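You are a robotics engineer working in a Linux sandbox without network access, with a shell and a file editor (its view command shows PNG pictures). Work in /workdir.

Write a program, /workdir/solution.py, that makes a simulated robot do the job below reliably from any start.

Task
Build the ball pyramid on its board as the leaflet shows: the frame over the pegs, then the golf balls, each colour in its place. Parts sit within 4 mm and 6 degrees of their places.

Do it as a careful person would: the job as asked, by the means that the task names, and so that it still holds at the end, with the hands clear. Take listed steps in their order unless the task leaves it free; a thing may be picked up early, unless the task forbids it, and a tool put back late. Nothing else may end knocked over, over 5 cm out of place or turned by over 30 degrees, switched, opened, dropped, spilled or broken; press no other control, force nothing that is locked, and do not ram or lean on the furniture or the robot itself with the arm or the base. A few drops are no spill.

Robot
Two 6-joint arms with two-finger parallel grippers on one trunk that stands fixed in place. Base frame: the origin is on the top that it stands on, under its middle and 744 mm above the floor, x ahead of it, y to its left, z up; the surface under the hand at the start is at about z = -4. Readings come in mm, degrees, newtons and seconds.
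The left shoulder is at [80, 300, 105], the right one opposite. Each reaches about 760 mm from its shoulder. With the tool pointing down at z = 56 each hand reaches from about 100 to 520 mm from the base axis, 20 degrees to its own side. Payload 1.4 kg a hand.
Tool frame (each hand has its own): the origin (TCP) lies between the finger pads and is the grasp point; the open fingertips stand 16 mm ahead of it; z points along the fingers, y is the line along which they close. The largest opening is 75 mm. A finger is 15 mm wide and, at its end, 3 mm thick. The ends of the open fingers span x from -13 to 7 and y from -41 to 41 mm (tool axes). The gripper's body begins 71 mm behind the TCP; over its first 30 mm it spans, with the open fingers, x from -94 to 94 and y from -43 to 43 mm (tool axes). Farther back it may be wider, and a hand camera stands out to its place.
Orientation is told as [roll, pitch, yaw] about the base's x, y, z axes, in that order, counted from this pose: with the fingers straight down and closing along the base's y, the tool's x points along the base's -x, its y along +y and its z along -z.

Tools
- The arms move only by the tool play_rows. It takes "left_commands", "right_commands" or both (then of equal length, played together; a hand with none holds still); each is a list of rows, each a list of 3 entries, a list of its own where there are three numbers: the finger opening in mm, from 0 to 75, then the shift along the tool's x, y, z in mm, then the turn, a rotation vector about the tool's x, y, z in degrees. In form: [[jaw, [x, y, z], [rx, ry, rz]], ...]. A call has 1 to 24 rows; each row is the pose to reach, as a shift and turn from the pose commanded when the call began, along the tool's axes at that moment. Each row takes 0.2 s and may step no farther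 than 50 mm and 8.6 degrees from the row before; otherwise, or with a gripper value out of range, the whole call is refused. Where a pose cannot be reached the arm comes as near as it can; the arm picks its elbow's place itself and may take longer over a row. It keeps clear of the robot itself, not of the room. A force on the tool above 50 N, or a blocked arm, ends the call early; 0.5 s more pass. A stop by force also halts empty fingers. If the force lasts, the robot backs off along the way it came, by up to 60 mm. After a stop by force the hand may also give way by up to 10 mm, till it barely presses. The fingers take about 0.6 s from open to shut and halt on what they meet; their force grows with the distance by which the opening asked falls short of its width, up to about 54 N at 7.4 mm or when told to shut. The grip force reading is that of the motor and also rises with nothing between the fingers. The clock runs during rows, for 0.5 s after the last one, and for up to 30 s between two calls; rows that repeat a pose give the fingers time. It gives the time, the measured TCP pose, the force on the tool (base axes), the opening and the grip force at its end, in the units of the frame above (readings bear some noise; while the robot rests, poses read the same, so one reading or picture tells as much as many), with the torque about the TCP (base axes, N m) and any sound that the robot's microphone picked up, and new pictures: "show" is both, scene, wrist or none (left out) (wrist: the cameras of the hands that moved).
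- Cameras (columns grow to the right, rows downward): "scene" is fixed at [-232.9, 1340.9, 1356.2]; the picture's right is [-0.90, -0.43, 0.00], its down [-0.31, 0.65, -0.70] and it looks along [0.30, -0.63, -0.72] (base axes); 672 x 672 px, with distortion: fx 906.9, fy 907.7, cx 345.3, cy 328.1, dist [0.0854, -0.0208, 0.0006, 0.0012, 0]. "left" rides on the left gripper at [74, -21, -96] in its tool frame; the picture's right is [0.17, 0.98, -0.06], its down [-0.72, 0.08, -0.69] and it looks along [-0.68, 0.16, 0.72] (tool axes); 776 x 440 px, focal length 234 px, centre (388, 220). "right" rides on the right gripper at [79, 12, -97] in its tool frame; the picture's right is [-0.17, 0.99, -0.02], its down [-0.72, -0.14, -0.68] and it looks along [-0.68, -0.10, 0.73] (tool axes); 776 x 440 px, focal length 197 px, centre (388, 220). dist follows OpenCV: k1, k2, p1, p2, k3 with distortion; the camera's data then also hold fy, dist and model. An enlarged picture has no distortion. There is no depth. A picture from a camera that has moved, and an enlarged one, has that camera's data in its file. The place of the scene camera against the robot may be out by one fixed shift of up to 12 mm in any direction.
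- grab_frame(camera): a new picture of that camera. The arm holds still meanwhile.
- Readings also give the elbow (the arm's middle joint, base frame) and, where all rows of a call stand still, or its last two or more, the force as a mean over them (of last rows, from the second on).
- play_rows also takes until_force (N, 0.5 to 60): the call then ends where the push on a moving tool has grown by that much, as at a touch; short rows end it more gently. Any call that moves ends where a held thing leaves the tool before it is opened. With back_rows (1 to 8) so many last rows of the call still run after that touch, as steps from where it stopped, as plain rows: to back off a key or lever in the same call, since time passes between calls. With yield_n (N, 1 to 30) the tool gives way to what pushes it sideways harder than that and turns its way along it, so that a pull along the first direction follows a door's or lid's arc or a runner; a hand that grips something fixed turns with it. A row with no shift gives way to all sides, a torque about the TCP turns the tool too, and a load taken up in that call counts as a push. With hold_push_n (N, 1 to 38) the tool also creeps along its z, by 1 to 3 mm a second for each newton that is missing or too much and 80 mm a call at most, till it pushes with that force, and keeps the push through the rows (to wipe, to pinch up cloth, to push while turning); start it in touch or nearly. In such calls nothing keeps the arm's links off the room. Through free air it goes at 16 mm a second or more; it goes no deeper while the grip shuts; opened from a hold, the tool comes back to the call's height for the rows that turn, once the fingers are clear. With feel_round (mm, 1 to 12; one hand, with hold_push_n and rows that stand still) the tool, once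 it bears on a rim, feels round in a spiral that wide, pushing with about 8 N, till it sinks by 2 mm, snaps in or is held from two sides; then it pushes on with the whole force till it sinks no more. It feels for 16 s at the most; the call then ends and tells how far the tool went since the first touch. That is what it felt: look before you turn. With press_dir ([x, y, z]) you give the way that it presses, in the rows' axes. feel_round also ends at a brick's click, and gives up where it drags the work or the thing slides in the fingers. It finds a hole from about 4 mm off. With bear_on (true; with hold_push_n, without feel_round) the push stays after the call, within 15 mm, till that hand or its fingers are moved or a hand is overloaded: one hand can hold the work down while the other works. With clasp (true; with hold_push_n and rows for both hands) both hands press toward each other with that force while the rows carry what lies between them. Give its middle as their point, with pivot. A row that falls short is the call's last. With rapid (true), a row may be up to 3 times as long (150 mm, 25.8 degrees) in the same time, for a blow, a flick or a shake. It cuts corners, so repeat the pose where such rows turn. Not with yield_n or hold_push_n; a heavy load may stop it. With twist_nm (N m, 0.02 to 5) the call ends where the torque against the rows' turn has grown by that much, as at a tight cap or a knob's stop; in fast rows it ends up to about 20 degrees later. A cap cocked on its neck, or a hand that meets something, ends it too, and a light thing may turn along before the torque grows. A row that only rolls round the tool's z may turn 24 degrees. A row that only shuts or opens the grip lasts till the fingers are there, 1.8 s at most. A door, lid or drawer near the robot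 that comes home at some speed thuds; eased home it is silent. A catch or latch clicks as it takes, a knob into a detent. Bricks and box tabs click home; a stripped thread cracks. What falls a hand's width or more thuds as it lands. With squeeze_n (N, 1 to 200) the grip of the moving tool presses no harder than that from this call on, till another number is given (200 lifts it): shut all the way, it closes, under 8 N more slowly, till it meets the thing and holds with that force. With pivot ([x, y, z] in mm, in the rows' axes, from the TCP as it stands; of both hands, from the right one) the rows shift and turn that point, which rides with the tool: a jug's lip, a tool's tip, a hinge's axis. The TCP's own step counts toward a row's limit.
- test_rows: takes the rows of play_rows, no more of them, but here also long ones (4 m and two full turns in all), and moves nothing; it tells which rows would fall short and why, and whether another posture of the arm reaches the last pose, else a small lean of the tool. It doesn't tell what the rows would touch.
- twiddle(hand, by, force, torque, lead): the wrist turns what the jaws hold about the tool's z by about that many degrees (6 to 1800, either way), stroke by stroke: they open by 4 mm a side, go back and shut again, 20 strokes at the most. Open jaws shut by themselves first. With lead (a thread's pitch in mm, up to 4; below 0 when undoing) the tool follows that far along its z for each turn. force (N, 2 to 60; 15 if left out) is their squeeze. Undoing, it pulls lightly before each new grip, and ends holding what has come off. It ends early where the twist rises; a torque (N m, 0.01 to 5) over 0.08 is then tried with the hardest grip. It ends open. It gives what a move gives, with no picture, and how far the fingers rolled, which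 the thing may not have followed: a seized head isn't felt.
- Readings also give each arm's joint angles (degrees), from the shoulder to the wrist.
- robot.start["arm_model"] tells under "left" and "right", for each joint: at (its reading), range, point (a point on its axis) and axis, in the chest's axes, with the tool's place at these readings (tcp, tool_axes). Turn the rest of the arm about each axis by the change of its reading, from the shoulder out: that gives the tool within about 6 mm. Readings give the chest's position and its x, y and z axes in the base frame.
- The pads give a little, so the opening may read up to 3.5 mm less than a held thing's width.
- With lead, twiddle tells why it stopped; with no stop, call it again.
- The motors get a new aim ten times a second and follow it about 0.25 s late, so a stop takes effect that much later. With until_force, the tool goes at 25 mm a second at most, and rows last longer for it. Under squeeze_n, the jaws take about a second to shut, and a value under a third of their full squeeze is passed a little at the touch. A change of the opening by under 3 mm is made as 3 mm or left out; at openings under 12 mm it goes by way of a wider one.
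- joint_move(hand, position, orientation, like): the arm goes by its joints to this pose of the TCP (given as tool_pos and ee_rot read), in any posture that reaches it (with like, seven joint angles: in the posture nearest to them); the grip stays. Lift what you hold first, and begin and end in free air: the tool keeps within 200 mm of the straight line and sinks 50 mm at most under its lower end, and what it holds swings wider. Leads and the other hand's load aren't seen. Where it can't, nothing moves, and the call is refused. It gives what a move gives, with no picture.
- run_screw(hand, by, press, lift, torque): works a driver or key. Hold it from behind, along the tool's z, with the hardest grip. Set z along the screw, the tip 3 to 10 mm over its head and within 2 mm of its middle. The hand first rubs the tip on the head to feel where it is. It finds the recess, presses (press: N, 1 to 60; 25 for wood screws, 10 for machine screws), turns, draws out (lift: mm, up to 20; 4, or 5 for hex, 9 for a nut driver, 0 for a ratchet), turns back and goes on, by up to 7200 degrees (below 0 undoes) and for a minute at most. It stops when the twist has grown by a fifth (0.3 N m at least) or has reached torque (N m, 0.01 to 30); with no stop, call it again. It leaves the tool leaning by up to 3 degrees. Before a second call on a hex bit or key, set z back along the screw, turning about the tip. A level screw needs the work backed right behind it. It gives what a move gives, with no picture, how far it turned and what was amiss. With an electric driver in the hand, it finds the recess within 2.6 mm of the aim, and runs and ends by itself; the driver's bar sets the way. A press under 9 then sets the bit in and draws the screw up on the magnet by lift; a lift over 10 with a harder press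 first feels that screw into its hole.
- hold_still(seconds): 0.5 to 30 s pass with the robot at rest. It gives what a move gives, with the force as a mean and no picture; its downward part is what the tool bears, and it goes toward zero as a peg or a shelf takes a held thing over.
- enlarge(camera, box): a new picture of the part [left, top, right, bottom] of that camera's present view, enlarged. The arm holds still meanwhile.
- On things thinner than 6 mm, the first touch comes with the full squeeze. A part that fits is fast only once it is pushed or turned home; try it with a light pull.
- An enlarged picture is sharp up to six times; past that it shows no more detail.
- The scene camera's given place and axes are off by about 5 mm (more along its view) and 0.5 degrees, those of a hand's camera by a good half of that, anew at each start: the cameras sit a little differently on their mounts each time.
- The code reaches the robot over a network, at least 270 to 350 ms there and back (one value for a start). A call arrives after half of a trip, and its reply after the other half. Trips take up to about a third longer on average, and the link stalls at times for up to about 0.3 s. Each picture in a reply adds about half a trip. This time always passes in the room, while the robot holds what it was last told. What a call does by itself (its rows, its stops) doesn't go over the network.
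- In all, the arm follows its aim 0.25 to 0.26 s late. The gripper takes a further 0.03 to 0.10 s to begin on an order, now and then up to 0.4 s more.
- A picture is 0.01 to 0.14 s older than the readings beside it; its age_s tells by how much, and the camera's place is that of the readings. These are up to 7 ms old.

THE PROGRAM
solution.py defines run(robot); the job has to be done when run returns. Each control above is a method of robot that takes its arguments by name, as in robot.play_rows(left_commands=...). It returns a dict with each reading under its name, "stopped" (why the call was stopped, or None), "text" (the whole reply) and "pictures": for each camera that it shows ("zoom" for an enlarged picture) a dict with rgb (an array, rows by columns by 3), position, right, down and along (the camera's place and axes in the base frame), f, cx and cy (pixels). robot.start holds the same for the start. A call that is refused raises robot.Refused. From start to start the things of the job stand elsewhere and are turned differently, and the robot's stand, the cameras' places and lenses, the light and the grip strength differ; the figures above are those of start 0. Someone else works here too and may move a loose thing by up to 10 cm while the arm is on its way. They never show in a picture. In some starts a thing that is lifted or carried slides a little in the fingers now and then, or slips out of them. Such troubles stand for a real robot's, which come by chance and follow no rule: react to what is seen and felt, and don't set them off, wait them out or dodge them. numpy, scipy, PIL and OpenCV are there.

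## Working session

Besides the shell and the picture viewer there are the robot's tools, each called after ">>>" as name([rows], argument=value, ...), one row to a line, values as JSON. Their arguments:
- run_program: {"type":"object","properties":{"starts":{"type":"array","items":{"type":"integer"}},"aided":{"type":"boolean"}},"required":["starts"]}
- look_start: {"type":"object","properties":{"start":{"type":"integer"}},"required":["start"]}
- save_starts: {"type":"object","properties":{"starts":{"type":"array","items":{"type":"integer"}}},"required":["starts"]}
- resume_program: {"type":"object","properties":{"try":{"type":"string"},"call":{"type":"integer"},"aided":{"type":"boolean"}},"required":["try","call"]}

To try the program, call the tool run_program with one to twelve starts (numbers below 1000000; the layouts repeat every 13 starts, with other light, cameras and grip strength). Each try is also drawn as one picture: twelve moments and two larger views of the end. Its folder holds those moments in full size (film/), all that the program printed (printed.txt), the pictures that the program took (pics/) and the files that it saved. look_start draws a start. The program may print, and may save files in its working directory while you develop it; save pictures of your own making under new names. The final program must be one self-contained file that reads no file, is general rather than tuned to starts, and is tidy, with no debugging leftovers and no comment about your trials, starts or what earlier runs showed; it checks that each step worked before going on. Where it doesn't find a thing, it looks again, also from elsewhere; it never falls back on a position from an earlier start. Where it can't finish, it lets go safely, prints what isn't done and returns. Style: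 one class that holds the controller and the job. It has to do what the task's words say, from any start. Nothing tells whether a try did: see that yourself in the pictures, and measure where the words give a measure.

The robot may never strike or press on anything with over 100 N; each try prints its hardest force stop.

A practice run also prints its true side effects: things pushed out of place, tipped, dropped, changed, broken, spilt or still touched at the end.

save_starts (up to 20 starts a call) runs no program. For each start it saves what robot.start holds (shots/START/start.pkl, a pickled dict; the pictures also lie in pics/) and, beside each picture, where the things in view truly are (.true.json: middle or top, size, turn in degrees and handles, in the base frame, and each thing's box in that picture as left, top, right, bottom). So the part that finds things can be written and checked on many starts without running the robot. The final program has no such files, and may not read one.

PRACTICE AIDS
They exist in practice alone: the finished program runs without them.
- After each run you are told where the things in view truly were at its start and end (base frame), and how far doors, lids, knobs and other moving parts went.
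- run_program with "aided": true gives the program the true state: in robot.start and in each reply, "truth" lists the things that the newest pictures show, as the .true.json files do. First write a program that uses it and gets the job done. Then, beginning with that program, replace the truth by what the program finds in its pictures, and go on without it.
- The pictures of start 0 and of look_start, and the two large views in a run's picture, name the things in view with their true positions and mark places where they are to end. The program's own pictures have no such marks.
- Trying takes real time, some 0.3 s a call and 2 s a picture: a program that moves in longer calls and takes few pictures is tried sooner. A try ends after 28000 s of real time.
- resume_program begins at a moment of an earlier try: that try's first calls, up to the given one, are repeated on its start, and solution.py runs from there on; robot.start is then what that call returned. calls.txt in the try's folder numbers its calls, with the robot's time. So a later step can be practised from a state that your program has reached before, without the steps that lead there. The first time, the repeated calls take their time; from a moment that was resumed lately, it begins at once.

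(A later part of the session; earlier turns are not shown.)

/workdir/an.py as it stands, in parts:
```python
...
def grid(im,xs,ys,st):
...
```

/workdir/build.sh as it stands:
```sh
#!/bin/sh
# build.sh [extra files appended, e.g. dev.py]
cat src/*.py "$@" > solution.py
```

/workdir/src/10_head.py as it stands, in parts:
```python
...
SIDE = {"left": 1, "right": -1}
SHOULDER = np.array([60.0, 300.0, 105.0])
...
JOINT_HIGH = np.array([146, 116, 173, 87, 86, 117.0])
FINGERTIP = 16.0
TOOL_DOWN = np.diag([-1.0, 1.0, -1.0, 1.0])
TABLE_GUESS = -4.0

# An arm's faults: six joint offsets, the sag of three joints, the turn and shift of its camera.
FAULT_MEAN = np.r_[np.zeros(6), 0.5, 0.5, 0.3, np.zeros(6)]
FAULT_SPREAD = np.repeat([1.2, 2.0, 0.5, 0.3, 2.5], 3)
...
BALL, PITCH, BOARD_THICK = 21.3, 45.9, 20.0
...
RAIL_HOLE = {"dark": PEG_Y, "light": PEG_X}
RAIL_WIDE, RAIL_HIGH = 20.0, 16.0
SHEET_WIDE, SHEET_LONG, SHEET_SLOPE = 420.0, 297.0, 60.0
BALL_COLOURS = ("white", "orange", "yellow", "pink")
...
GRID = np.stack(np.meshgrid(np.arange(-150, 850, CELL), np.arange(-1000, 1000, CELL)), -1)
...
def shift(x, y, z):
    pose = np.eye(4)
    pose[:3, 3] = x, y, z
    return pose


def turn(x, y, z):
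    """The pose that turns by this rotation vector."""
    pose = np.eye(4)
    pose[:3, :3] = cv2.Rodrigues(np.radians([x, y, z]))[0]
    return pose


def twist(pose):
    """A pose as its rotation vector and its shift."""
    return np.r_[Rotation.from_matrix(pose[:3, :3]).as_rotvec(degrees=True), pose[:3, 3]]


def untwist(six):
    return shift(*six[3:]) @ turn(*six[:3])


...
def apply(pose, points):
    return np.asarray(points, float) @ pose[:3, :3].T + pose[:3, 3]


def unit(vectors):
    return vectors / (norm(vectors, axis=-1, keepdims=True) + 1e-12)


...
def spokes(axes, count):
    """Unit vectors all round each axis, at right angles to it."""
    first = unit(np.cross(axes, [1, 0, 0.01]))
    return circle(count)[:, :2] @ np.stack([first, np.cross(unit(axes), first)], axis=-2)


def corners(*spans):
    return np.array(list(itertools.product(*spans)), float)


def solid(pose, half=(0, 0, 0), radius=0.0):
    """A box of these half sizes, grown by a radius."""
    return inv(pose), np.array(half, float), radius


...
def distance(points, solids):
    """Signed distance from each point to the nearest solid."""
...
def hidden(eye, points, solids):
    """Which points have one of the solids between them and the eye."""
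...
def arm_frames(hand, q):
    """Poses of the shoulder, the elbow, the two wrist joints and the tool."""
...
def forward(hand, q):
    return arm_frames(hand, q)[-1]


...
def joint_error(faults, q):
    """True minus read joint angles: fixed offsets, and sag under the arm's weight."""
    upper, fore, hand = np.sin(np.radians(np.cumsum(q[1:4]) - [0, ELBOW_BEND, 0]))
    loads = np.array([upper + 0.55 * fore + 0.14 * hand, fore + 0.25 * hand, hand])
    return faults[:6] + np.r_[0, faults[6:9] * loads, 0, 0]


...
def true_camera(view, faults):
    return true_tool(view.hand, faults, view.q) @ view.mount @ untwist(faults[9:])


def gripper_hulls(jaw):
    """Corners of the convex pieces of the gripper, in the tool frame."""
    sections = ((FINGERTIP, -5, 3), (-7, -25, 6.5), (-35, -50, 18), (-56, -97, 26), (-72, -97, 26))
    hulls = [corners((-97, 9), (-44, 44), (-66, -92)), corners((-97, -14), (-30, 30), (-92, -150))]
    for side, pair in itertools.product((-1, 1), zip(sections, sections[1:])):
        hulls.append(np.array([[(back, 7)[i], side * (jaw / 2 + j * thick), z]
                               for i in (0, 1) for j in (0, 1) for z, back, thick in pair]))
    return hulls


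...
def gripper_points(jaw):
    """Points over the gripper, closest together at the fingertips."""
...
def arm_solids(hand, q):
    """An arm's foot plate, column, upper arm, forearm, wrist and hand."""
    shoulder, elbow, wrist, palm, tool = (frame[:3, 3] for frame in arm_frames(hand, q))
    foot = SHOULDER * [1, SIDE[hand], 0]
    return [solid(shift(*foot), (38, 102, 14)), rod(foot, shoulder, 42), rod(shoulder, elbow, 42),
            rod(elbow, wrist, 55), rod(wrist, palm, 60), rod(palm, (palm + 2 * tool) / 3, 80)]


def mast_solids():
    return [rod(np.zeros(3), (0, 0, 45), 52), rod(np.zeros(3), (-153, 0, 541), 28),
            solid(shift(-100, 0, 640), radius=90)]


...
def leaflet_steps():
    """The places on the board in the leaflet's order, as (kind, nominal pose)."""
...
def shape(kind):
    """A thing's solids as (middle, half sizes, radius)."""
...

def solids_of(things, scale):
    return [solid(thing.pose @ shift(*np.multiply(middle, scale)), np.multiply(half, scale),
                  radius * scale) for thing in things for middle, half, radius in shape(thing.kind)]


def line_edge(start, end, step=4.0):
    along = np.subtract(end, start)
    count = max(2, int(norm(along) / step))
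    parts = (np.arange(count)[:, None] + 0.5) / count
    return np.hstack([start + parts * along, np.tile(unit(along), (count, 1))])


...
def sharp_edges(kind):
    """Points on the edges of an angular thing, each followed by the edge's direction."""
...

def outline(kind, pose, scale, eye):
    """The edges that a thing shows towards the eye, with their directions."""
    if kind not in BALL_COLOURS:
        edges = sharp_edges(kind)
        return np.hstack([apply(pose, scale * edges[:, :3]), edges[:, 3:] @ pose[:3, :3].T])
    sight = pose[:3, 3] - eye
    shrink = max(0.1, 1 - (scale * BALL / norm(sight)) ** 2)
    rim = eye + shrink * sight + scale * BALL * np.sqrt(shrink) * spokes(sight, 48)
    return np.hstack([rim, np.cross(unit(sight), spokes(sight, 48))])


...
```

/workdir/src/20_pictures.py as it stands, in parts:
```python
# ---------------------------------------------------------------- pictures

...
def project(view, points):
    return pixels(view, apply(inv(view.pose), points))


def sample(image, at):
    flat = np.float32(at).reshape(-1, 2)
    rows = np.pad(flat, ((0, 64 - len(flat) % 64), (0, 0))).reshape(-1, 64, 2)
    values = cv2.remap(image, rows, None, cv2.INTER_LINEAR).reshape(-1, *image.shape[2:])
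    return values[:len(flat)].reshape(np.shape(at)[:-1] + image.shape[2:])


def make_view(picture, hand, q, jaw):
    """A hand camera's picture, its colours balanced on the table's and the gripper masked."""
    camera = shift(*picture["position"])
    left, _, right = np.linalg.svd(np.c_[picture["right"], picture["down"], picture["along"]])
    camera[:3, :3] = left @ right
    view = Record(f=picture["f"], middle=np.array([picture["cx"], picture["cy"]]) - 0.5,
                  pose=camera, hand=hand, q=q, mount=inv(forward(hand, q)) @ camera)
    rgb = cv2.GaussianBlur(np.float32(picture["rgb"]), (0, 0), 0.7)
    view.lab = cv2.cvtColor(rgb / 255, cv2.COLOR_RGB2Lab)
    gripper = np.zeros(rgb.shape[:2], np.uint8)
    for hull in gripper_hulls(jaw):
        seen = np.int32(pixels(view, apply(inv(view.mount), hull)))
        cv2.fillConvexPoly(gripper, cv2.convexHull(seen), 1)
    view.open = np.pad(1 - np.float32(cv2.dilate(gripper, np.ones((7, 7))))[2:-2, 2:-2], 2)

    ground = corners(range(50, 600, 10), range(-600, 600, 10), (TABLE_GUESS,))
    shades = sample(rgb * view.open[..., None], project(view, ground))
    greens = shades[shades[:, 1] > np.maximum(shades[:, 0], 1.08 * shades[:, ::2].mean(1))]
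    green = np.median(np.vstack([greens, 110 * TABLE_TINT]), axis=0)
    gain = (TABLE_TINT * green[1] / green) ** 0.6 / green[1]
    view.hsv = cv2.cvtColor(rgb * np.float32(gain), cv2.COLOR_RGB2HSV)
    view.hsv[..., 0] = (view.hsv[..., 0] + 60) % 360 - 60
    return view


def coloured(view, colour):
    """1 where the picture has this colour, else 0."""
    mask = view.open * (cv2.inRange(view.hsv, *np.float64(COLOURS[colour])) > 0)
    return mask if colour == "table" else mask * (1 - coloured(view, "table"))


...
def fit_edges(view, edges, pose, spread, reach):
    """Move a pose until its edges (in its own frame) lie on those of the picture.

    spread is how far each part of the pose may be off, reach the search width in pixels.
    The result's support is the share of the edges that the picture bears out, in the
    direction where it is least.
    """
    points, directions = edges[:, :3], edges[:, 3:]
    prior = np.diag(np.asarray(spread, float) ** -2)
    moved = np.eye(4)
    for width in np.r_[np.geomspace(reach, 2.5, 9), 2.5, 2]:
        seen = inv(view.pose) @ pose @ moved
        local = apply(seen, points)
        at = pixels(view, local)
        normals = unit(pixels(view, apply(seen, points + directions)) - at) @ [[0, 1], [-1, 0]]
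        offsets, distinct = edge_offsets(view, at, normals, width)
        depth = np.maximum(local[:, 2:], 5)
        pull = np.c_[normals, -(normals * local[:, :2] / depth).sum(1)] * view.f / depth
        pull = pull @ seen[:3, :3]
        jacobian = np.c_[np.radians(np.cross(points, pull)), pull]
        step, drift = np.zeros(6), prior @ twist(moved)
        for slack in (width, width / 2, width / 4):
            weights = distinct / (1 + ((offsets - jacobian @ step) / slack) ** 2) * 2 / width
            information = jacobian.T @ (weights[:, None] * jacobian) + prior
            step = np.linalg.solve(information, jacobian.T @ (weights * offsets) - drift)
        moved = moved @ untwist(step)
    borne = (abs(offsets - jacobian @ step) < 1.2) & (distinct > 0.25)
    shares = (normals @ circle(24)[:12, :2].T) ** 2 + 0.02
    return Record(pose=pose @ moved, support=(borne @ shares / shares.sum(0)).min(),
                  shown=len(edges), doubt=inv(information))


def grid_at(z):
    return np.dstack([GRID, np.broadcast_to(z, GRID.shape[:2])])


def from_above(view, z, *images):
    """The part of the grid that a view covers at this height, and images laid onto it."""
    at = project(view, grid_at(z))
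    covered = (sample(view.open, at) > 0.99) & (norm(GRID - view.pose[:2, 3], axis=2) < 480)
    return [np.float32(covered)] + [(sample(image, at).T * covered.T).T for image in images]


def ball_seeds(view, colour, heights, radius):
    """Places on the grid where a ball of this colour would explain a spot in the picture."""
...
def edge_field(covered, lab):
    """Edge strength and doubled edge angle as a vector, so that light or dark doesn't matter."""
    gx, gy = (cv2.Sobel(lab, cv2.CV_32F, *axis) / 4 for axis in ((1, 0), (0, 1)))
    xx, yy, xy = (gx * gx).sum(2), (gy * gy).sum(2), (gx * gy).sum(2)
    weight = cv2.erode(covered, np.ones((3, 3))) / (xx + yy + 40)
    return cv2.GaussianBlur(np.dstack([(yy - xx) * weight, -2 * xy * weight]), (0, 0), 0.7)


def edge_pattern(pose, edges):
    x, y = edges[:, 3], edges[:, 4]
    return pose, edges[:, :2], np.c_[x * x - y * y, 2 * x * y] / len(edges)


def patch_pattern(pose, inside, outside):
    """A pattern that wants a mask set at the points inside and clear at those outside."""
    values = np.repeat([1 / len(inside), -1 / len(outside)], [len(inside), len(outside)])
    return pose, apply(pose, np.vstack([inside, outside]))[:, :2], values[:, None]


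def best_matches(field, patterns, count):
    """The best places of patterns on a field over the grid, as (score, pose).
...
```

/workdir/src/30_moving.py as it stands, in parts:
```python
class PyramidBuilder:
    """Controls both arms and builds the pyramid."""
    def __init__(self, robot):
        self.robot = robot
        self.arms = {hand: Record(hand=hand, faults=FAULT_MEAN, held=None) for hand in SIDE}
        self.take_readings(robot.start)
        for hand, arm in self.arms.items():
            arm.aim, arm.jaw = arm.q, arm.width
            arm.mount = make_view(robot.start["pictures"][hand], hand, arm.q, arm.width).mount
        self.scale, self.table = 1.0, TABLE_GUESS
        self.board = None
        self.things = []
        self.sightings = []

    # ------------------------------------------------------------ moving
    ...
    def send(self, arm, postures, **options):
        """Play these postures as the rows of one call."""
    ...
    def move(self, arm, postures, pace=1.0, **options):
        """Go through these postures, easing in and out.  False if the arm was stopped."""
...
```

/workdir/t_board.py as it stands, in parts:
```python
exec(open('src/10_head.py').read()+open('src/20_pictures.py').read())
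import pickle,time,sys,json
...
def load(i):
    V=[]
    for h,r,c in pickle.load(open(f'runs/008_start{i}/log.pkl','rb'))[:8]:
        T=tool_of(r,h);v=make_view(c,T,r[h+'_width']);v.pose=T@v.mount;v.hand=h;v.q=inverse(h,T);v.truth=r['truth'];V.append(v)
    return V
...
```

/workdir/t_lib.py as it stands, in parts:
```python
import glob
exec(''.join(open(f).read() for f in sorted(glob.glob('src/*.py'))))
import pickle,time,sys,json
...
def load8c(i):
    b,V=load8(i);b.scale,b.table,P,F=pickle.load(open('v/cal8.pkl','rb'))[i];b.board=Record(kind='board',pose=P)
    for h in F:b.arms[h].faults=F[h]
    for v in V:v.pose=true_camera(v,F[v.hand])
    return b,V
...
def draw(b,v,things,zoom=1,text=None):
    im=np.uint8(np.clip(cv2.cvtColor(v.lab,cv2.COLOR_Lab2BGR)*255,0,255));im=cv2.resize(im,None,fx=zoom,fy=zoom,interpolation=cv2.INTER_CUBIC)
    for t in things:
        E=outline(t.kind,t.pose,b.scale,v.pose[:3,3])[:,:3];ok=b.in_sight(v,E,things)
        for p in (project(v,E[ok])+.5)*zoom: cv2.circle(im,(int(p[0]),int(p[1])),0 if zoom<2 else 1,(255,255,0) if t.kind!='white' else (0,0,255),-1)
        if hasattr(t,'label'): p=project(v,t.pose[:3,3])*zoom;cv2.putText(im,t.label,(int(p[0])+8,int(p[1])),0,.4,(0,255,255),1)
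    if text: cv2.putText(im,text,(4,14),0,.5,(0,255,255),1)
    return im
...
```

View /workdir/v/a.png

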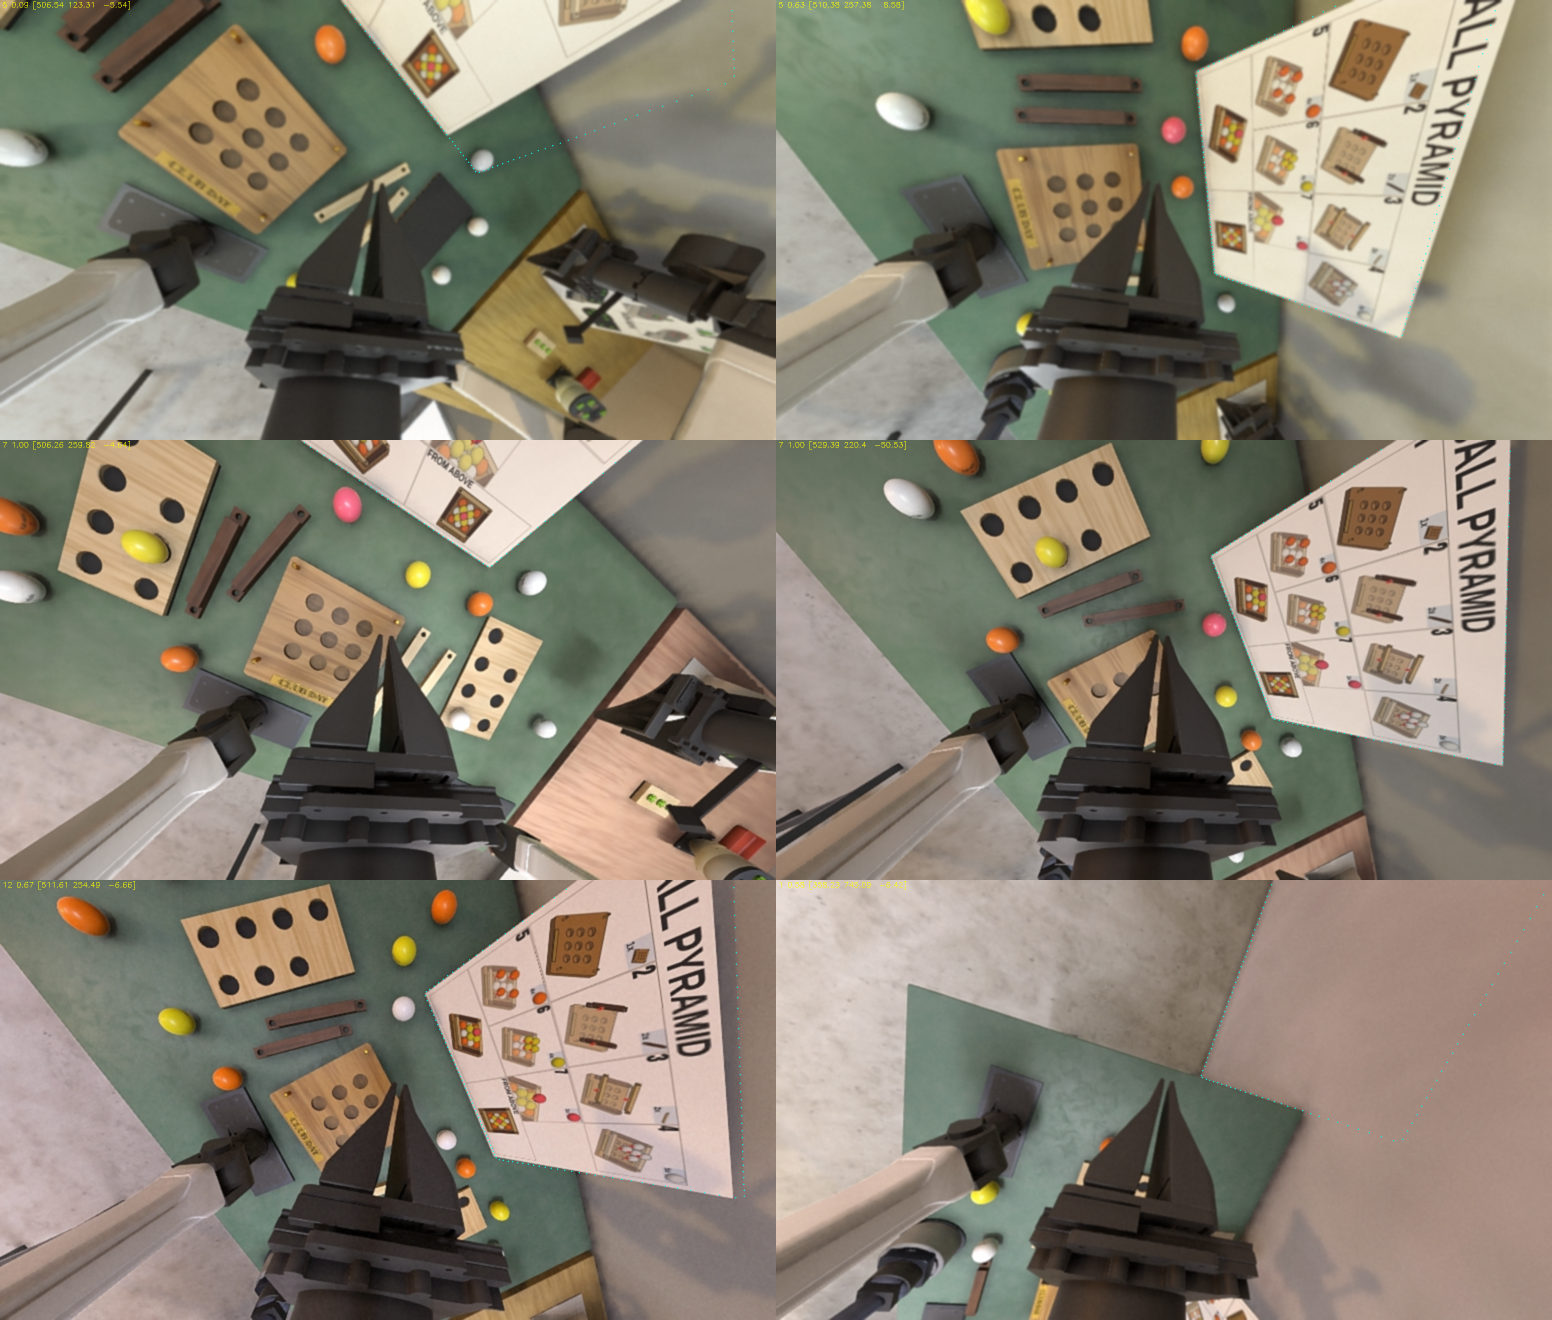

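```bash
cd /workdir && python3 - <<'E'
s=open('src/10_head.py').read()
a=s.index('def solids_of');b=s.index('def line_edge')
s=s[:a]+'''def moved(thing, pose):
    return Record(kind=thing.kind, scale=thing.scale, pose=pose)


def without(things, thing):
    return [other for other in things if other is not thing]


def solids_of(things):
    return [solid(thing.pose @ shift(*np.multiply(middle, thing.scale)),
                  np.multiply(half, thing.scale), radius * thing.scale)
            for thing in things for middle, half, radius in shape(thing.kind)]


def core(thing):
    """Points down the middle of a ball or a rail, and how far the thing reaches round them."""
    half, radius = (RAIL_HOLE[thing.kind], RAIL_WIDE / 2) if thing.kind in RAIL_HOLE else (0, BALL)
    line = np.linspace([-half, 0, 0], [half, 0, 0], 17)
    return apply(thing.pose, thing.scale * line), thing.scale * radius


def overlap(first, second):
    """How deep one ball or rail lies in another, as a share of its thickness."""
    points, radius = core(first)
    return np.median(radius - distance(points, solids_of([second]))) / (2 * radius)


'''+s[b:]
a=s.index('def outline');
s=s[:a]+'''def outline(thing, eye):
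    """The edges that a thing may show to the eye, with their directions."""
    if thing.kind not in BALL_COLOURS:
        edges = sharp_edges(thing.kind)
        return np.hstack([apply(thing.pose, thing.scale * edges[:, :3]),
                          edges[:, 3:] @ thing.pose[:3, :3].T])
    sight, radius = thing.pose[:3, 3] - eye, thing.scale * BALL
    shrink = max(0.1, 1 - (radius / norm(sight)) ** 2)
    rim = eye + shrink * sight + radius * np.sqrt(shrink) * spokes(sight, 48)
    return np.hstack([rim, np.cross(unit(sight), spokes(sight, 48))])


def face(thing, eye):
    """Points on the side that a ball or a rail turns to the eye, well inside its outline."""
    if thing.kind in BALL_COLOURS:
        toward = unit(eye - thing.pose[:3, 3])
        rings = [unit(toward + slope * spokes(toward, 16)) for slope in (0.3, 0.7, 1.2)]
        return thing.pose[:3, 3] + thing.scale * BALL * np.vstack(rings)
    return apply(thing.pose, thing.scale * corners(range(-65, 66, 5), (-5, 0, 5), (RAIL_HIGH / 2,)))


'''
s=s.replace("420.0, 297.0, 60.0","420.0, 297.0, 59.0")
s=s.replace('''# An arm's faults''','''# Postures of the left arm; MIRROR turns them into those of the right one.
MIRROR = {"left": np.ones(6), "right": np.array([-1, 1, 1, 1, -1, -1])}
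PARKED = np.array([60, -20, 95, 85, 0, 0])
SURVEY = np.array([0, -12, 90, 85, 25, -112])
SURVEY_SWINGS = (-88, -50, -12, 26)
SWING = np.eye(6)[0]

# An arm's faults''')
open('src/10_head.py','w').write(s)
s=open('src/20_pictures.py').read()
s=s.replace("def make_view(picture, hand, q, jaw):","def make_view(picture, arm):")
s=s.replace("pose=camera, hand=hand, q=q, mount=inv(forward(hand, q)) @ camera)","hand=arm.hand, q=arm.q, mount=inv(forward(arm.hand, arm.q)) @ camera)\n    view.pose = true_camera(view, arm.faults)")
s=s.replace("gripper_hulls(jaw):","gripper_hulls(arm.width):").replace("apply(inv(view.mount), hull)","apply(inv(view.mount @ untwist(arm.faults[9:])), hull)")
open('src/20_pictures.py','w').write(s)
s=open('src/30_moving.py').read()
s=s.replace('''["pictures"][hand], hand, arm.q, arm.width).mount''','''["pictures"][hand], arm).mount''')
s=s.replace('''        self.board = None
        self.things = []
        self.sightings = []
''','''        self.board = self.leaflet = None
        self.loose, self.sightings = [], []
        self.bare = np.zeros(GRID.shape[:2], bool)
        self.steps = [Record(kind=kind, seat=seat, done=False) for kind, seat in leaflet_steps()]
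''')
open('src/30_moving.py','w').write(s)
E
cat > src/40_seeing.py <<'E'
    # ------------------------------------------------------------ what is where

    def thing(self, kind, pose):
        return Record(kind=kind, scale=self.scale, pose=pose)

    def seated(self, step):
        """The part of a step as it lies in its place."""
        seat = shift(*(self.scale - 1) * step.seat[:3, 3]) @ step.seat
        return self.thing(step.kind, self.board.pose @ seat)

    def pyramid(self):
        return [self.board] + [self.seated(step) for step in self.steps if step.done]

    def scene(self):
        return [thing for thing in self.pyramid() + [self.leaflet] + self.loose if thing]

    def carried(self, arm, q=None):
        return [moved(arm.held, self.tool(arm, q) @ arm.held.pose)] if arm.held else []

    def partner(self, arm):
        return without(self.arms.values(), arm)[0]

    def robot_solids(self, arm):
        other = self.partner(arm)
        return mast_solids() + arm_solids(other.hand, other.q)

    # ------------------------------------------------------------ seeing

    def look(self, arm):
        picture = self.send(arm, [arm.aim], show="wrist")["pictures"][arm.hand]
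        return self.view_of(arm, picture)

    def view_of(self, arm, picture):
        view = make_view(picture, arm)
        view.robot = self.robot_solids(arm) + arm_solids(arm.hand, arm.q)[:3]
        view.load = self.carried(arm)
        return view

    def in_sight(self, view, points, things):
        """Which points the view shows, past the robot, its load and these things."""
        shown = sample(view.open, project(view, points)) > 0.99
        if shown.any():
            screens = view.robot + solids_of(things + view.load)
            shown[shown] = ~hidden(view.pose[:3, 3], points[shown], screens)
        return shown

    def shades(self, view, thing, colour, others):
        """For each point of a thing's face that the view shows, whether it has this colour."""
        points = face(thing, view.pose[:3, 3])
        points = points[self.in_sight(view, points, others)]
        return sample(coloured(view, colour), project(view, points))

    def fit(self, view, group, others, spread, *reaches):
        """Fit a rigid group of things to a view.  The result stands for the first of them."""
        fit = moved(group[0], group[0].pose)
        for reach in reaches:
            pose = fit.pose
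            parts = [moved(thing, pose @ inv(group[0].pose) @ thing.pose) for thing in group]
            edges = np.vstack([outline(part, view.pose[:3, 3]) for part in parts])
            edges = edges[self.in_sight(view, edges[:, :3], parts + others)]
            fit.shown, fit.support = len(edges), 0.0
            if fit.shown < 12:
                break
            edges = np.c_[apply(inv(pose), edges[:, :3]), edges[:, 3:] @ pose[:3, :3]]
            fit.pose, fit.support, fit.doubt = fit_edges(view, edges, pose, spread, reach)
        return fit

    def fit_board(self, view, pose):
        """The board, with what is on it, fitted from a rough pose; None if it isn't there."""
        group = [moved(thing, pose @ inv(self.board.pose) @ thing.pose) for thing in self.pyramid()]
        fit = self.fit(view, group, [], (5, 5, 5, 30, 30, 30), 8, 4)
        return fit if fit.support > 0.8 and fit.shown > 200 else None

    def search_board(self, view):
        """Fits of the board anywhere in a view."""
        eye, top = view.pose[:3, 3], self.table + self.scale * BOARD_THICK
        patterns = []
        for size, yaw in itertools.product((0.94, 1, 1.06), range(0, 360, 5)):
            pose = shift(0, 0, top) @ turn(0, 0, yaw)
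            edges = outline(Record(kind="board", scale=size * self.scale, pose=pose), eye)
            patterns.append(edge_pattern(pose, edges[edges[:, 2] > top - 1][::3]))
        matches = best_matches(edge_field(*from_above(view, top, view.lab)), patterns, 5)
        return list(filter(None, (self.fit_board(view, pose) for _, pose in matches)))

    def search_leaflet(self, view):
        """Fits of the leaning leaflet, which is found by its lower edge on the table."""
        inside = corners((10, 30), range(-180, 181, 20), (0,))
        outside = np.vstack([inside[:19] * -1, corners((3, 8), (-245, -230, 230, 245), (0,))])
        patterns = [patch_pattern(shift(0, 0, self.table) @ turn(0, 0, yaw), inside, outside)
                    for yaw in range(-60, 61, 3)]
        paper = from_above(view, self.table, coloured(view, "light") - coloured(view, "table"))[1]
        eye, fits = view.pose[:3, 3], []
        for (_, pose), scale, aside in itertools.product(
                best_matches(paper[..., None], patterns, 3), (0.94, 1, 1.06), (-15, 15)):
            pose = pose @ shift(0, aside, 0) @ turn(0, -SHEET_SLOPE, 0)
            fit = self.fit(view, [Record(kind="leaflet", scale=scale, pose=pose)], [],
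                           (2, 2, 2, 25, 25, 25), 16, 5)
            if fit.support > 0.85:
                stretch = (self.table - eye[2]) / (fit.pose[2, 3] - eye[2])
                fit.pose[:3, 3] = eye + stretch * (fit.pose[:3, 3] - eye)
                fit.scale *= stretch
                fits.append(fit)
        return fits

    def ball_heights(self):
        """The height of a ball's middle where it rests on each cell of the grid."""
        radius, top = self.scale * BALL, self.board.pose[2, 3]
        on_board = distance(grid_at(top - 5), solids_of([self.board])[:1]) < 0
        heights = radius + np.where(on_board, top - 3, self.table + 2)
        for ball in self.pyramid():
            if ball.kind in BALL_COLOURS:
                rise = 4 * radius ** 2 - ((GRID - ball.pose[:2, 3]) ** 2).sum(2)
                heights = np.maximum(heights, (rise > 0) * (ball.pose[2, 3] + np.sqrt(abs(rise))))
        return heights

    def rail_seeds(self, view, kind):
        """Rough poses at which a view may show a rail."""
        half, top = RAIL_HOLE[kind] + 10, self.table + self.scale * RAIL_HIGH
        inside = corners(np.linspace(3 - half, half - 3, 13), (-6, 6), (0,))
        outside = np.vstack([inside * [1, 3, 1], corners((-half - 5, half + 5), (-5, 0, 5), (0,))])
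        level = shift(0, 0, (self.table + top) / 2)
        patterns = [patch_pattern(level @ turn(0, 0, yaw), self.scale * inside,
                                  self.scale * outside) for yaw in range(0, 180, 3)]
        mask = cv2.blur(from_above(view, top, coloured(view, kind))[1], (3, 3))
        return [pose for score, pose in best_matches(mask[..., None], patterns, 5) if score > 0.4]

    def confirm(self, view, guess):
        """A ball or a rail fitted from a rough pose; None if the view doesn't bear it out."""
        others = [thing for thing in self.scene()
                  if thing.kind in ("board", "leaflet") or overlap(guess, thing) < 0.4]
        ball = guess.kind in BALL_COLOURS
        fit = self.fit(view, [guess], others, (0.5, 0.5, 3, 8, 8, 3 if ball else 1.5), 6, 3)
        if fit.support < (0.7 if ball else 0.6) or fit.shown < (20 if ball else 60):
            return None
        shades = self.shades(view, fit, fit.kind, others)
        fit.view, fit.range = view, norm(fit.pose[:3, 3] - view.pose[:3, 3])
        return fit if shades.sum() > 0.6 * max(len(shades), 15) and fit.doubt[3, 3] < 16 else None

    def observe(self, view):
        """Bring the loose things and the map of the bare table up to date with a view."""
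        self.bare |= from_above(view, self.table, coloured(view, "table"))[1] > 0.5
        self.loose = [thing for thing in self.loose if self.shades(
            view, thing, "table", without(self.scene(), thing)).sum() < 25]
        guesses, heights = list(self.loose), self.ball_heights()
        for kind in BALL_COLOURS:
            guesses += [self.thing(kind, shift(*seed))
                        for seed in ball_seeds(view, kind, heights, self.scale * BALL)]
        for kind in {step.kind for step in self.steps if not step.done} & set(RAIL_HOLE):
            guesses += [self.thing(kind, pose) for pose in self.rail_seeds(view, kind)]
        for guess in guesses:
            if any(overlap(guess, thing) > 0.4 and getattr(thing, "view", view) is view
                   for thing in self.scene()):
                continue
            seen = self.confirm(view, guess)
            if not seen or any(overlap(seen, part) > 0.4 for part in self.pyramid()):
                continue
            same = [thing for thing in self.loose if overlap(seen, thing) > 0.4]
            if not same:
                self.loose.append(seen)
            elif seen.range < max(same[0].range, 300):
                vars(same[0]).update(vars(seen))

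    # ------------------------------------------------------------ learning the scene

    def note_board(self, view, fit):
        """Keep a sighting of the board, free of scale, for the calibration."""
        seen = inv(view.pose) @ fit.pose
        seen[:3, 3] /= fit.scale
        doubt = fit.doubt + np.diag([0.1, 0.1, 0.1, 0.6, 0.6, 0.6]) ** 2
        self.sightings.append((view, seen, inv(np.linalg.cholesky(doubt))))

    def calibrate(self):
        """Solve for the arms' faults, the scale, the table's height and the board's place.

        Returns how badly each sighting fits, in standard deviations.
        """
        def adopt(x):
            for arm, part in zip(self.arms.values(), x[:30].reshape(2, 15)):
                arm.faults = FAULT_MEAN + FAULT_SPREAD * part
            self.scale, self.table = 1 + 0.05 * x[30], TABLE_GUESS + 5 * x[31]
            top = self.table + self.scale * BOARD_THICK
            pose = shift(*place[3:5] + 5 * x[32:34], top) @ turn(0, 0, place[2] + x[34])
            self.board = self.thing("board", pose)
            errors = []
            for view, seen, weigh in self.sightings:
                camera = true_camera(view, self.arms[view.hand].faults)
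                board = camera @ shift(*(self.scale - 1) * seen[:3, 3]) @ seen
                errors.append(weigh @ twist(inv(pose) @ board))
            return np.array(errors)

        def misfit(x):
            errors = adopt(x)
            size = (errors ** 2).sum(1, keepdims=True) / 30 + 1e-9
            return np.r_[(errors * np.sqrt(np.log1p(size) / size)).ravel(), x[:32]]

        place = twist(self.board.pose)
        best = least_squares(misfit, np.zeros(35), ftol=1e-4, max_nfev=40).x
        return np.sqrt((adopt(best) ** 2).mean(1))

    def viewpoints(self, arm, count):
        """Postures, as unlike as can be, from which a hand's camera sees the whole board."""
        random = np.random.default_rng(len(self.sightings))
        marks = apply(self.board.pose, corners((-100, 0, 100), (-110, 0, 95), (0,)))
        middle, solids = self.board.pose[:3, 3], self.obstacles(arm)
        lens, options = arm.lens, []
        for _ in range(20000):
            q = random.uniform([-120, -35, 45, -10, -40, -110], [120, 55, 150, 85, 40, 110])
            q[0] = self.bearing(arm, middle) + q[0] / 3
            lens.q = q
            lens.pose = true_camera(lens, arm.faults)
            sight = lens.pose[:3, 3] - middle
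            if (norm(sight) < 380 and sight[2] > max(0.7 * norm(sight), 200)
                    and sample(lens.open, project(lens, marks)).mean() > 0.85
                    and self.clearance(arm, q, arm.jaw, solids) > 55):
                options.append(q)
            if len(options) > 100:
                break
        chosen = [arm.q]
        while options and len(chosen) <= count:
            chosen.append(max(options, key=lambda q: norm((q - chosen) / [1, 1, 1, 1, 1, 2],
                                                          axis=1).min()))
        return sorted(chosen[1:], key=lambda q: abs(q[5] - arm.q[5]))

    def survey(self, arm, offset=0):
        """Views of the table from above, all round an arm."""
        views = []
        arm.jaw = NARROW
        for swing in SURVEY_SWINGS:
            if self.travel(arm, MIRROR[arm.hand] * (SURVEY + (swing + offset) * SWING)):
                views.append(self.look(arm))
        return views

    def learn_scene(self, offset):
        """Find the board, calibrate both arms on it and list the things on the table."""
        self.board, self.leaflet, self.sightings = None, None, []
        views = [view for arm in self.arms.values() for view in self.survey(arm, offset)]
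        self.board = self.thing("board", np.eye(4))
        fits = [(view, fit) for view in views for fit in self.search_board(view)]
        if not fits:
            self.board = None
            return False
        self.board = max((fit for _, fit in fits), key=lambda fit: (fit.support - 0.8) * fit.shown)
        for view in views:
            agreeing = [fit for seen, fit in fits if seen is view
                        and norm(twist(inv(self.board.pose) @ fit.pose) * [5, 5, 5, 1, 1, 1]) < 90]
            if agreeing:
                self.note_board(view, max(agreeing, key=lambda fit: fit.support))
        self.calibrate()
        if not self.find_leaflet(views):
            return False
        for arm in reversed(self.arms.values()):
            for q in self.viewpoints(arm, 6):
                if self.travel(arm, q):
                    view = self.look(arm)
                    fit = self.fit_board(view, self.board.pose) or max(
                        self.search_board(view), key=lambda fit: fit.support, default=None)
                    if fit:
                        self.note_board(view, fit)
                        self.calibrate()
        misfits = self.calibrate()
        sound = [view.hand for (view, _, _), misfit in zip(self.sightings, misfits) if misfit < 3]
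        if min(map(sound.count, SIDE)) < 5 or not self.find_leaflet(views):
            return False
        for view in views:
            self.observe(view)
        return True

    def find_leaflet(self, views):
        for view in views:
            view.pose = true_camera(view, self.arms[view.hand].faults)
        fits = [fit for view in views for fit in self.search_leaflet(view)]
        self.leaflet = max(fits, key=lambda fit: fit.support * fit.shown, default=None)
        return self.leaflet is not None

E
cat > src/50_planning.py <<'E'
    # ------------------------------------------------------------ planning

    def bearing(self, arm, point):
        x, y = point[:2] - SHOULDER[:2] * [1, SIDE[arm.hand]]
        return np.degrees(np.arctan2(y, x))

    def obstacles(self, arm, but=None):
        """What an arm has to keep clear of while the other one is parked."""
        other = self.partner(arm).hand
        return (solids_of(without(self.scene(), but)) + mast_solids()
                + arm_solids(other, MIRROR[other] * PARKED))

    def clearance(self, arm, q, jaw, solids):
        """The least room round a hand and its forearm, less a margin that grows from the tips."""
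        _, elbow, wrist, palm, tool = arm_frames(arm.hand, q + joint_error(arm.faults, q))
        camera = apply(arm.lens.mount, corners((-14, 14), (-14, 14), (-32, -4)))
        local = np.vstack([gripper_points(round(jaw)), camera, camera * [0.5, 1, 1] - [0, 0, 15]])
        hand, margin = apply(tool, local), 0.05 * (FINGERTIP - local[:, 2])
        links = np.vstack([np.linspace(elbow[:3, 3], wrist[:3, 3], 5),
                           apply(palm, [(0, 0, 0), (-60, 0, 0)])])
        gaps = distance(np.vstack([hand, links]), solids) - np.r_[margin, np.full(len(links), 50)]
        own = distance(hand, arm_solids(arm.hand, q)[:3]) - margin
        floor = 3 * (hand[:, 2] - self.table - margin)
        return min(gaps.min(), own.min(), floor.min())

    def route(self, arm, goal):
        """Postures that lead to the goal, drawn up and in as far as it takes to pass clear."""
        def room(q):
            gaps = [distance(points, solids).min() - radius
                    for points, radius in map(core, self.carried(arm, q))]
            return min(gaps + [self.clearance(arm, q, max(arm.jaw, arm.width), solids)])

        def drawn_in(q, part):
            return q + part * (PARKED - q) * [0, 1, 1, 1, 1, 0]

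        solids, ends = self.obstacles(arm), (arm.aim, goal)
        known = [(self.tool(arm, q)[:3, 3], room(q)) for q in ends]
        routes = []
        for parts in sorted(itertools.product((0, 0.25, 0.55, 1), repeat=2), key=sum):
            knots = [ends[0], *map(drawn_in, ends, parts), goal]
            spare = np.inf
            for a, b in zip(knots, knots[1:]):
                for q in np.linspace(a, b, 2 + int(abs((b - a) / [1, 1, 1, 2, 2, 3]).max() / 5))[1:]:
                    here = self.tool(arm, q)[:3, 3]
                    need = min(30, *(gap - 4 + 0.15 * norm(here - end) for end, gap in known))
                    spare = min(spare, room(q) - need)
            routes.append((spare, knots[1:]))
            if spare >= 0:
                break
        spare, knots = max(routes, key=lambda route: route[0])
        return knots if spare > -20 else None

    def travel(self, arm, goal):
        """Park the other arm, then take this one to a posture."""
        other = self.partner(arm)
        for mover, posture in ((other, MIRROR[other.hand] * PARKED), (arm, goal)):
            if norm(posture - mover.aim) > 0.01:
                knots = self.route(mover, posture)
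                if not (knots and self.move(mover, knots)):
                    return False
        return True

E
python3 - <<'E'
s=open('/workdir/src/30_moving.py').read()
s=s.replace('''arm.mount = make_view(robot.start["pictures"][hand], arm).mount''','''arm.lens = make_view(robot.start["pictures"][hand], arm)''')
open('/workdir/src/30_moving.py','w').write(s)
s=open('/workdir/src/10_head.py').read()
s=s.replace("FINGERTIP = 16.0","FINGERTIP, NARROW = 16.0, 14.0")
open('/workdir/src/10_head.py','w').write(s)
s=open('/workdir/t_lib.py').read()
s=s.replace("outline(t.kind,t.pose,b.scale,v.pose[:3,3])","outline(t,v.pose[:3,3])").replace("b.board=Record(kind='board',pose=P)","b.board=b.thing('board',P)")
open('/workdir/t_lib.py','w').write(s)
E
cat > t_det.py <<'E'
from t_lib import *
for i in map(int,sys.argv[1:]):
    b,V=load8c(i);t0=time.time()
    b.find_leaflet(V);t1=time.time();f=b.leaflet
    for v in V: b.observe(v)
    t2=time.time()
    print(i,'leaf %.2f %d %.3f'%(f.support,f.shown,f.scale),f.pose[:3,3],''.join(sorted(t.kind[0] for t in b.loose)),'%.1f %.1f'%(t1-t0,t2-t1))
    L=b.loose;b.loose=[]
    for a in b.arms.values():
        t0=time.time();a.jaw=14;Q=b.viewpoints(a,6);t1=time.time();a.aim=a.q;o=[]
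        for q in Q:
            r=b.route(a,q);o.append(None if r is None else round(norm(r[0]-a.aim)+norm(r[1]-q)));a.aim=q
        print('   ',a.hand,len(Q),o,'%.1f %.1f'%(t1-t0,time.time()-t1))
        if len(sys.argv)<3:
            for q in Q: print(q,b.tool(a,q)[:3,3])
E
python3 t_det.py 1 2 3 4 5 6 7 8 9 10 11 12; python3 t_det.py 5
```

```text
Traceback (most recent call last):
  File "/workdir/t_det.py", line 4, in <module>
    b.find_leaflet(V);t1=time.time();f=b.leaflet
    ~~~~~~~~~~~~~~^^^
  File "<string>", line 861, in find_leaflet
  File "<string>", line 686, in search_leaflet
  File "<string>", line 655, in fit
TypeError: cannot unpack non-iterable types.SimpleNamespace object
Traceback (most recent call last):
  File "/workdir/t_det.py", line 4, in <module>
    b.find_leaflet(V);t1=time.time();f=b.leaflet
    ~~~~~~~~~~~~~~^^^
  File "<string>", line 861, in find_leaflet
  File "<string>", line 686, in search_leaflet
  File "<string>", line 655, in fit
TypeError: cannot unpack non-iterable types.SimpleNamespace object
```

```bash
cd /workdir && python3 - <<'E'
s=open('src/20_pictures.py').read()
a=s.index("    return Record(pose=pose @ moved");b=s.index("def grid_at")
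s=s[:a]+"    return pose @ change, (borne @ shares / shares.sum(0)).min(), inv(information)\n\n\n"+s[b:]
s=s.replace("    moved = np.eye(4)","    change = np.eye(4)").replace("@ pose @ moved","@ pose @ change").replace("twist(moved)","twist(change)").replace("moved = moved @ untwist","change = change @ untwist")
s=s.replace('''    The result's support is the share of the edges that the picture bears out, in the
    direction where it is least.''','''    Returns the pose, its support (the share of the edges that the picture bears out, in the
    direction where that is least) and its covariance.''')
open('src/20_pictures.py','w').write(s)
s=open('t_lib.py').read()
s=s.replace("exec(''.join(open(f).read() for f in sorted(glob.glob('src/*.py'))))","open('v/all.py','w').write(''.join(open(f).read() for f in sorted(glob.glob('src/*.py'))))\nexec(compile(''.join(open(f).read() for f in sorted(glob.glob('src/*.py'))),'v/all.py','exec'))")
open('t_lib.py','w').write(s)
E
wc -l src/*; python3 t_det.py 1 2 3 4 5 6 7 8 9 10 11 12; python3 t_det.py 5
```

```text
  352 src/10_head.py
  175 src/20_pictures.py
   62 src/30_moving.py
  274 src/40_seeing.py
   62 src/50_planning.py
  925 total
1 leaf 0.98 142 0.935 [551.61 -49.84  -2.63] ddlloooopwwwwyyyy 2.8 6.9
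    left 6 [0, 0, 0, 0, 0, 0] 1.6 0.1
    right 6 [0, 0, 0, 0, 0, 0] 1.6 0.1
2 leaf 1.00 142 0.956 [524.77 161.96  -7.9 ] ddlloooopwwwwwyyyy 2.4 7.5
    left 6 [0, 0, 0, 0, 0, 0] 2.4 0.1
    right 6 [0, 0, 0, 0, 0, 0] 2.2 0.1
3 leaf 1.00 67 0.924 [541.62 189.63  -6.03] ddlllooopwwwwwyyyy 2.1 8.0
    left 6 [0, 0, 0, 0, 0, 0] 1.2 0.1
    right 6 [0, 0, 0, 0, 0, 0] 2.3 0.1
4 leaf 1.00 116 1.098 [ 543.56 -275.     -3.79] ddlloooopwwwwwyyyy 2.1 6.3
    left 6 [0, 0, 0, 0, 0, 0] 2.2 0.1
    right 6 [0, 0, 0, 0, 0, 0] 1.9 0.1
5 leaf 1.00 127 1.088 [517.14 248.89  -5.76] dlloooopwwwwyyyy 2.7 6.5
    left 6 [0, 0, 0, 0, 0, 0] 2.4 0.1
    right 6 [0, 0, 0, 0, 0, 0] 2.2 0.1
6 leaf 1.00 131 0.944 [ 549.78 -236.83   -5.75] ddlloooopwwwwwyyyy 2.3 6.0
    left 6 [0, 0, 0, 0, 0, 0] 2.2 0.1
    right 6 [0, 0, 0, 0, 0, 0] 1.6 0.1
7 leaf 1.00 131 0.943 [508.87 236.86  -6.43] dlloooopwwwwyyy 2.0 6.6
    left 6 [0, 0, 0, 0, 0, 0] 1.9 0.1
    right 6 [0, 0, 0, 0, 0, 0] 2.3 0.1
8 leaf 0.98 122 1.005 [ 499.49 -282.23   -5.48] ddlloooopwwwwwyyyy 2.2 6.2
    left 6 [0, 0, 0, 0, 0, 0] 2.3 0.1
    right 6 [0, 0, 0, 0, 0, 0] 2.0 0.1
9 leaf 1.00 119 0.986 [ 472.84 -193.96   -5.84] ddlloooopwwwwwyyy 2.4 6.1
    left 6 [0, 0, 0, 0, 0, 0] 2.5 0.1
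    right 6 [0, 0, 12, 0, 0, 0] 2.7 0.1
10 leaf 1.00 142 0.976 [531.95 160.6   -2.76] ddlloooopwwwwyyyy 2.3 6.9
    left 6 [0, 0, 0, 0, 0, 0] 1.5 0.1
    right 6 [0, 0, 0, 0, 0, 0] 2.5 0.1
11 leaf 0.99 140 0.944 [ 561.71 -211.5    -3.04] ddlloooopwwwwwyyyy 2.5 6.2
    left 6 [0, 0, 0, 0, 0, 0] 2.2 0.1
    right 6 [0, 0, 0, 0, 0, 0] 1.3 0.1
12 leaf 1.00 128 0.951 [508.82 260.01  -4.58] ddlloooopwwwwwyyyy 2.2 7.7
    left 6 [0, 0, 0, 0, 0, 0] 1.7 0.1
    right 6 [0, 0, 0, 0, 0, 0] 2.3 0.1
5 leaf 1.00 127 1.088 [517.14 248.89  -5.76] dlloooopwwwwyyyy 2.6 6.7
    left 6 [0, 0, 0, 0, 0, 0] 2.4 0.1
[-37.58 -28.3  131.47  59.43  26.55 -94.88] [297.63 260.26 150.79]
[-17.84  -1.55  99.26  82.7  -13.25  19.  ] [257.5  179.26 161.83]
[ 39.3   19.32  75.02  72.96 -38.98  72.99] [449.1  435.43 217.75]
[14.34 -7.28 92.66 71.92  9.03 99.31] [387.   365.64 226.28]
[ 36.73 -31.85 133.49  59.52 -17.71  99.78] [287.64 356.04 134.15]
[-21.13 -13.05 110.24  42.56  37.15 109.4 ] [433.96 226.25 230.23]
    right 6 [0, 0, 0, 0, 0, 0] 2.2 0.1
[ 76.53  21.69  76.87  46.91 -12.96 103.93] [266.09 162.05 179.  ]
[ 60.52  22.49  87.78  -6.11  33.69 102.97] [323.   247.47 248.35]
[ 74.48   0.87 100.37  22.65   1.87 101.69] [237.32 145.08 235.84]
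[ 49.2   23.48  75.47  49.12  39.64 -58.47] [261.16 121.63 186.8 ]
[ 58.48  37.09  46.78  73.14  23.96 -94.43] [240.21 174.15 192.41]
[  59.18   23.63   81.98   17.85   20.31 -103.1 ] [277.36 226.99 205.2 ]
```

```bash
cd /workdir && python3 - <<'E'
import pickle,cv2
L=pickle.load(open('runs/008_start3/log.pkl','rb'))
print((cv2.imread('runs/008_start3/pics/003_left.png')[:,:,::-1]==L[1][2]['rgb']).all())
E
cat > dev.py <<'E'


import pickle, time, traceback
np.set_printoptions(precision=2, suppress=True, linewidth=200)
class Logger:
    def __init__(s, robot):
        s.r = robot; s.start = robot.start; s.Refused = robot.Refused; s.log = [('start', {}, s.strip(robot.start))]; s.last = robot.start
    def strip(s, r):
        r = dict(r); r['pictures'] = {k: {a: b for a, b in p.items() if a != 'rgb'} for k, p in (r.get('pictures') or {}).items()}; return r
    def __getattr__(s, name):
        def call(**kw):
            r = getattr(s.r, name)(**kw); s.log.append((name, kw, s.strip(r))); s.last = r; return r
        return call
LOG = None
def note(*a):
    with open('notes.txt', 'a') as f: print('[%d %.0fs]' % (len(LOG.log) - 1, LOG.last.get('time', 0)), *a, file=f)
def run(robot):
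    global LOG
    LOG = Logger(robot)
    try:
        main(LOG)
    except Exception:
        print(traceback.format_exc()[-900:]); note(traceback.format_exc())
    finally:
        pickle.dump(LOG.log, open('log.pkl', 'wb'))
E
cat > x1.py <<'E'
def main(robot):
    b = PyramidBuilder(robot)
    print(b.learn_scene(0), ''.join(sorted(t.kind[0] for t in b.loose)))
E
./build.sh dev.py x1.py
```

```text
True
```

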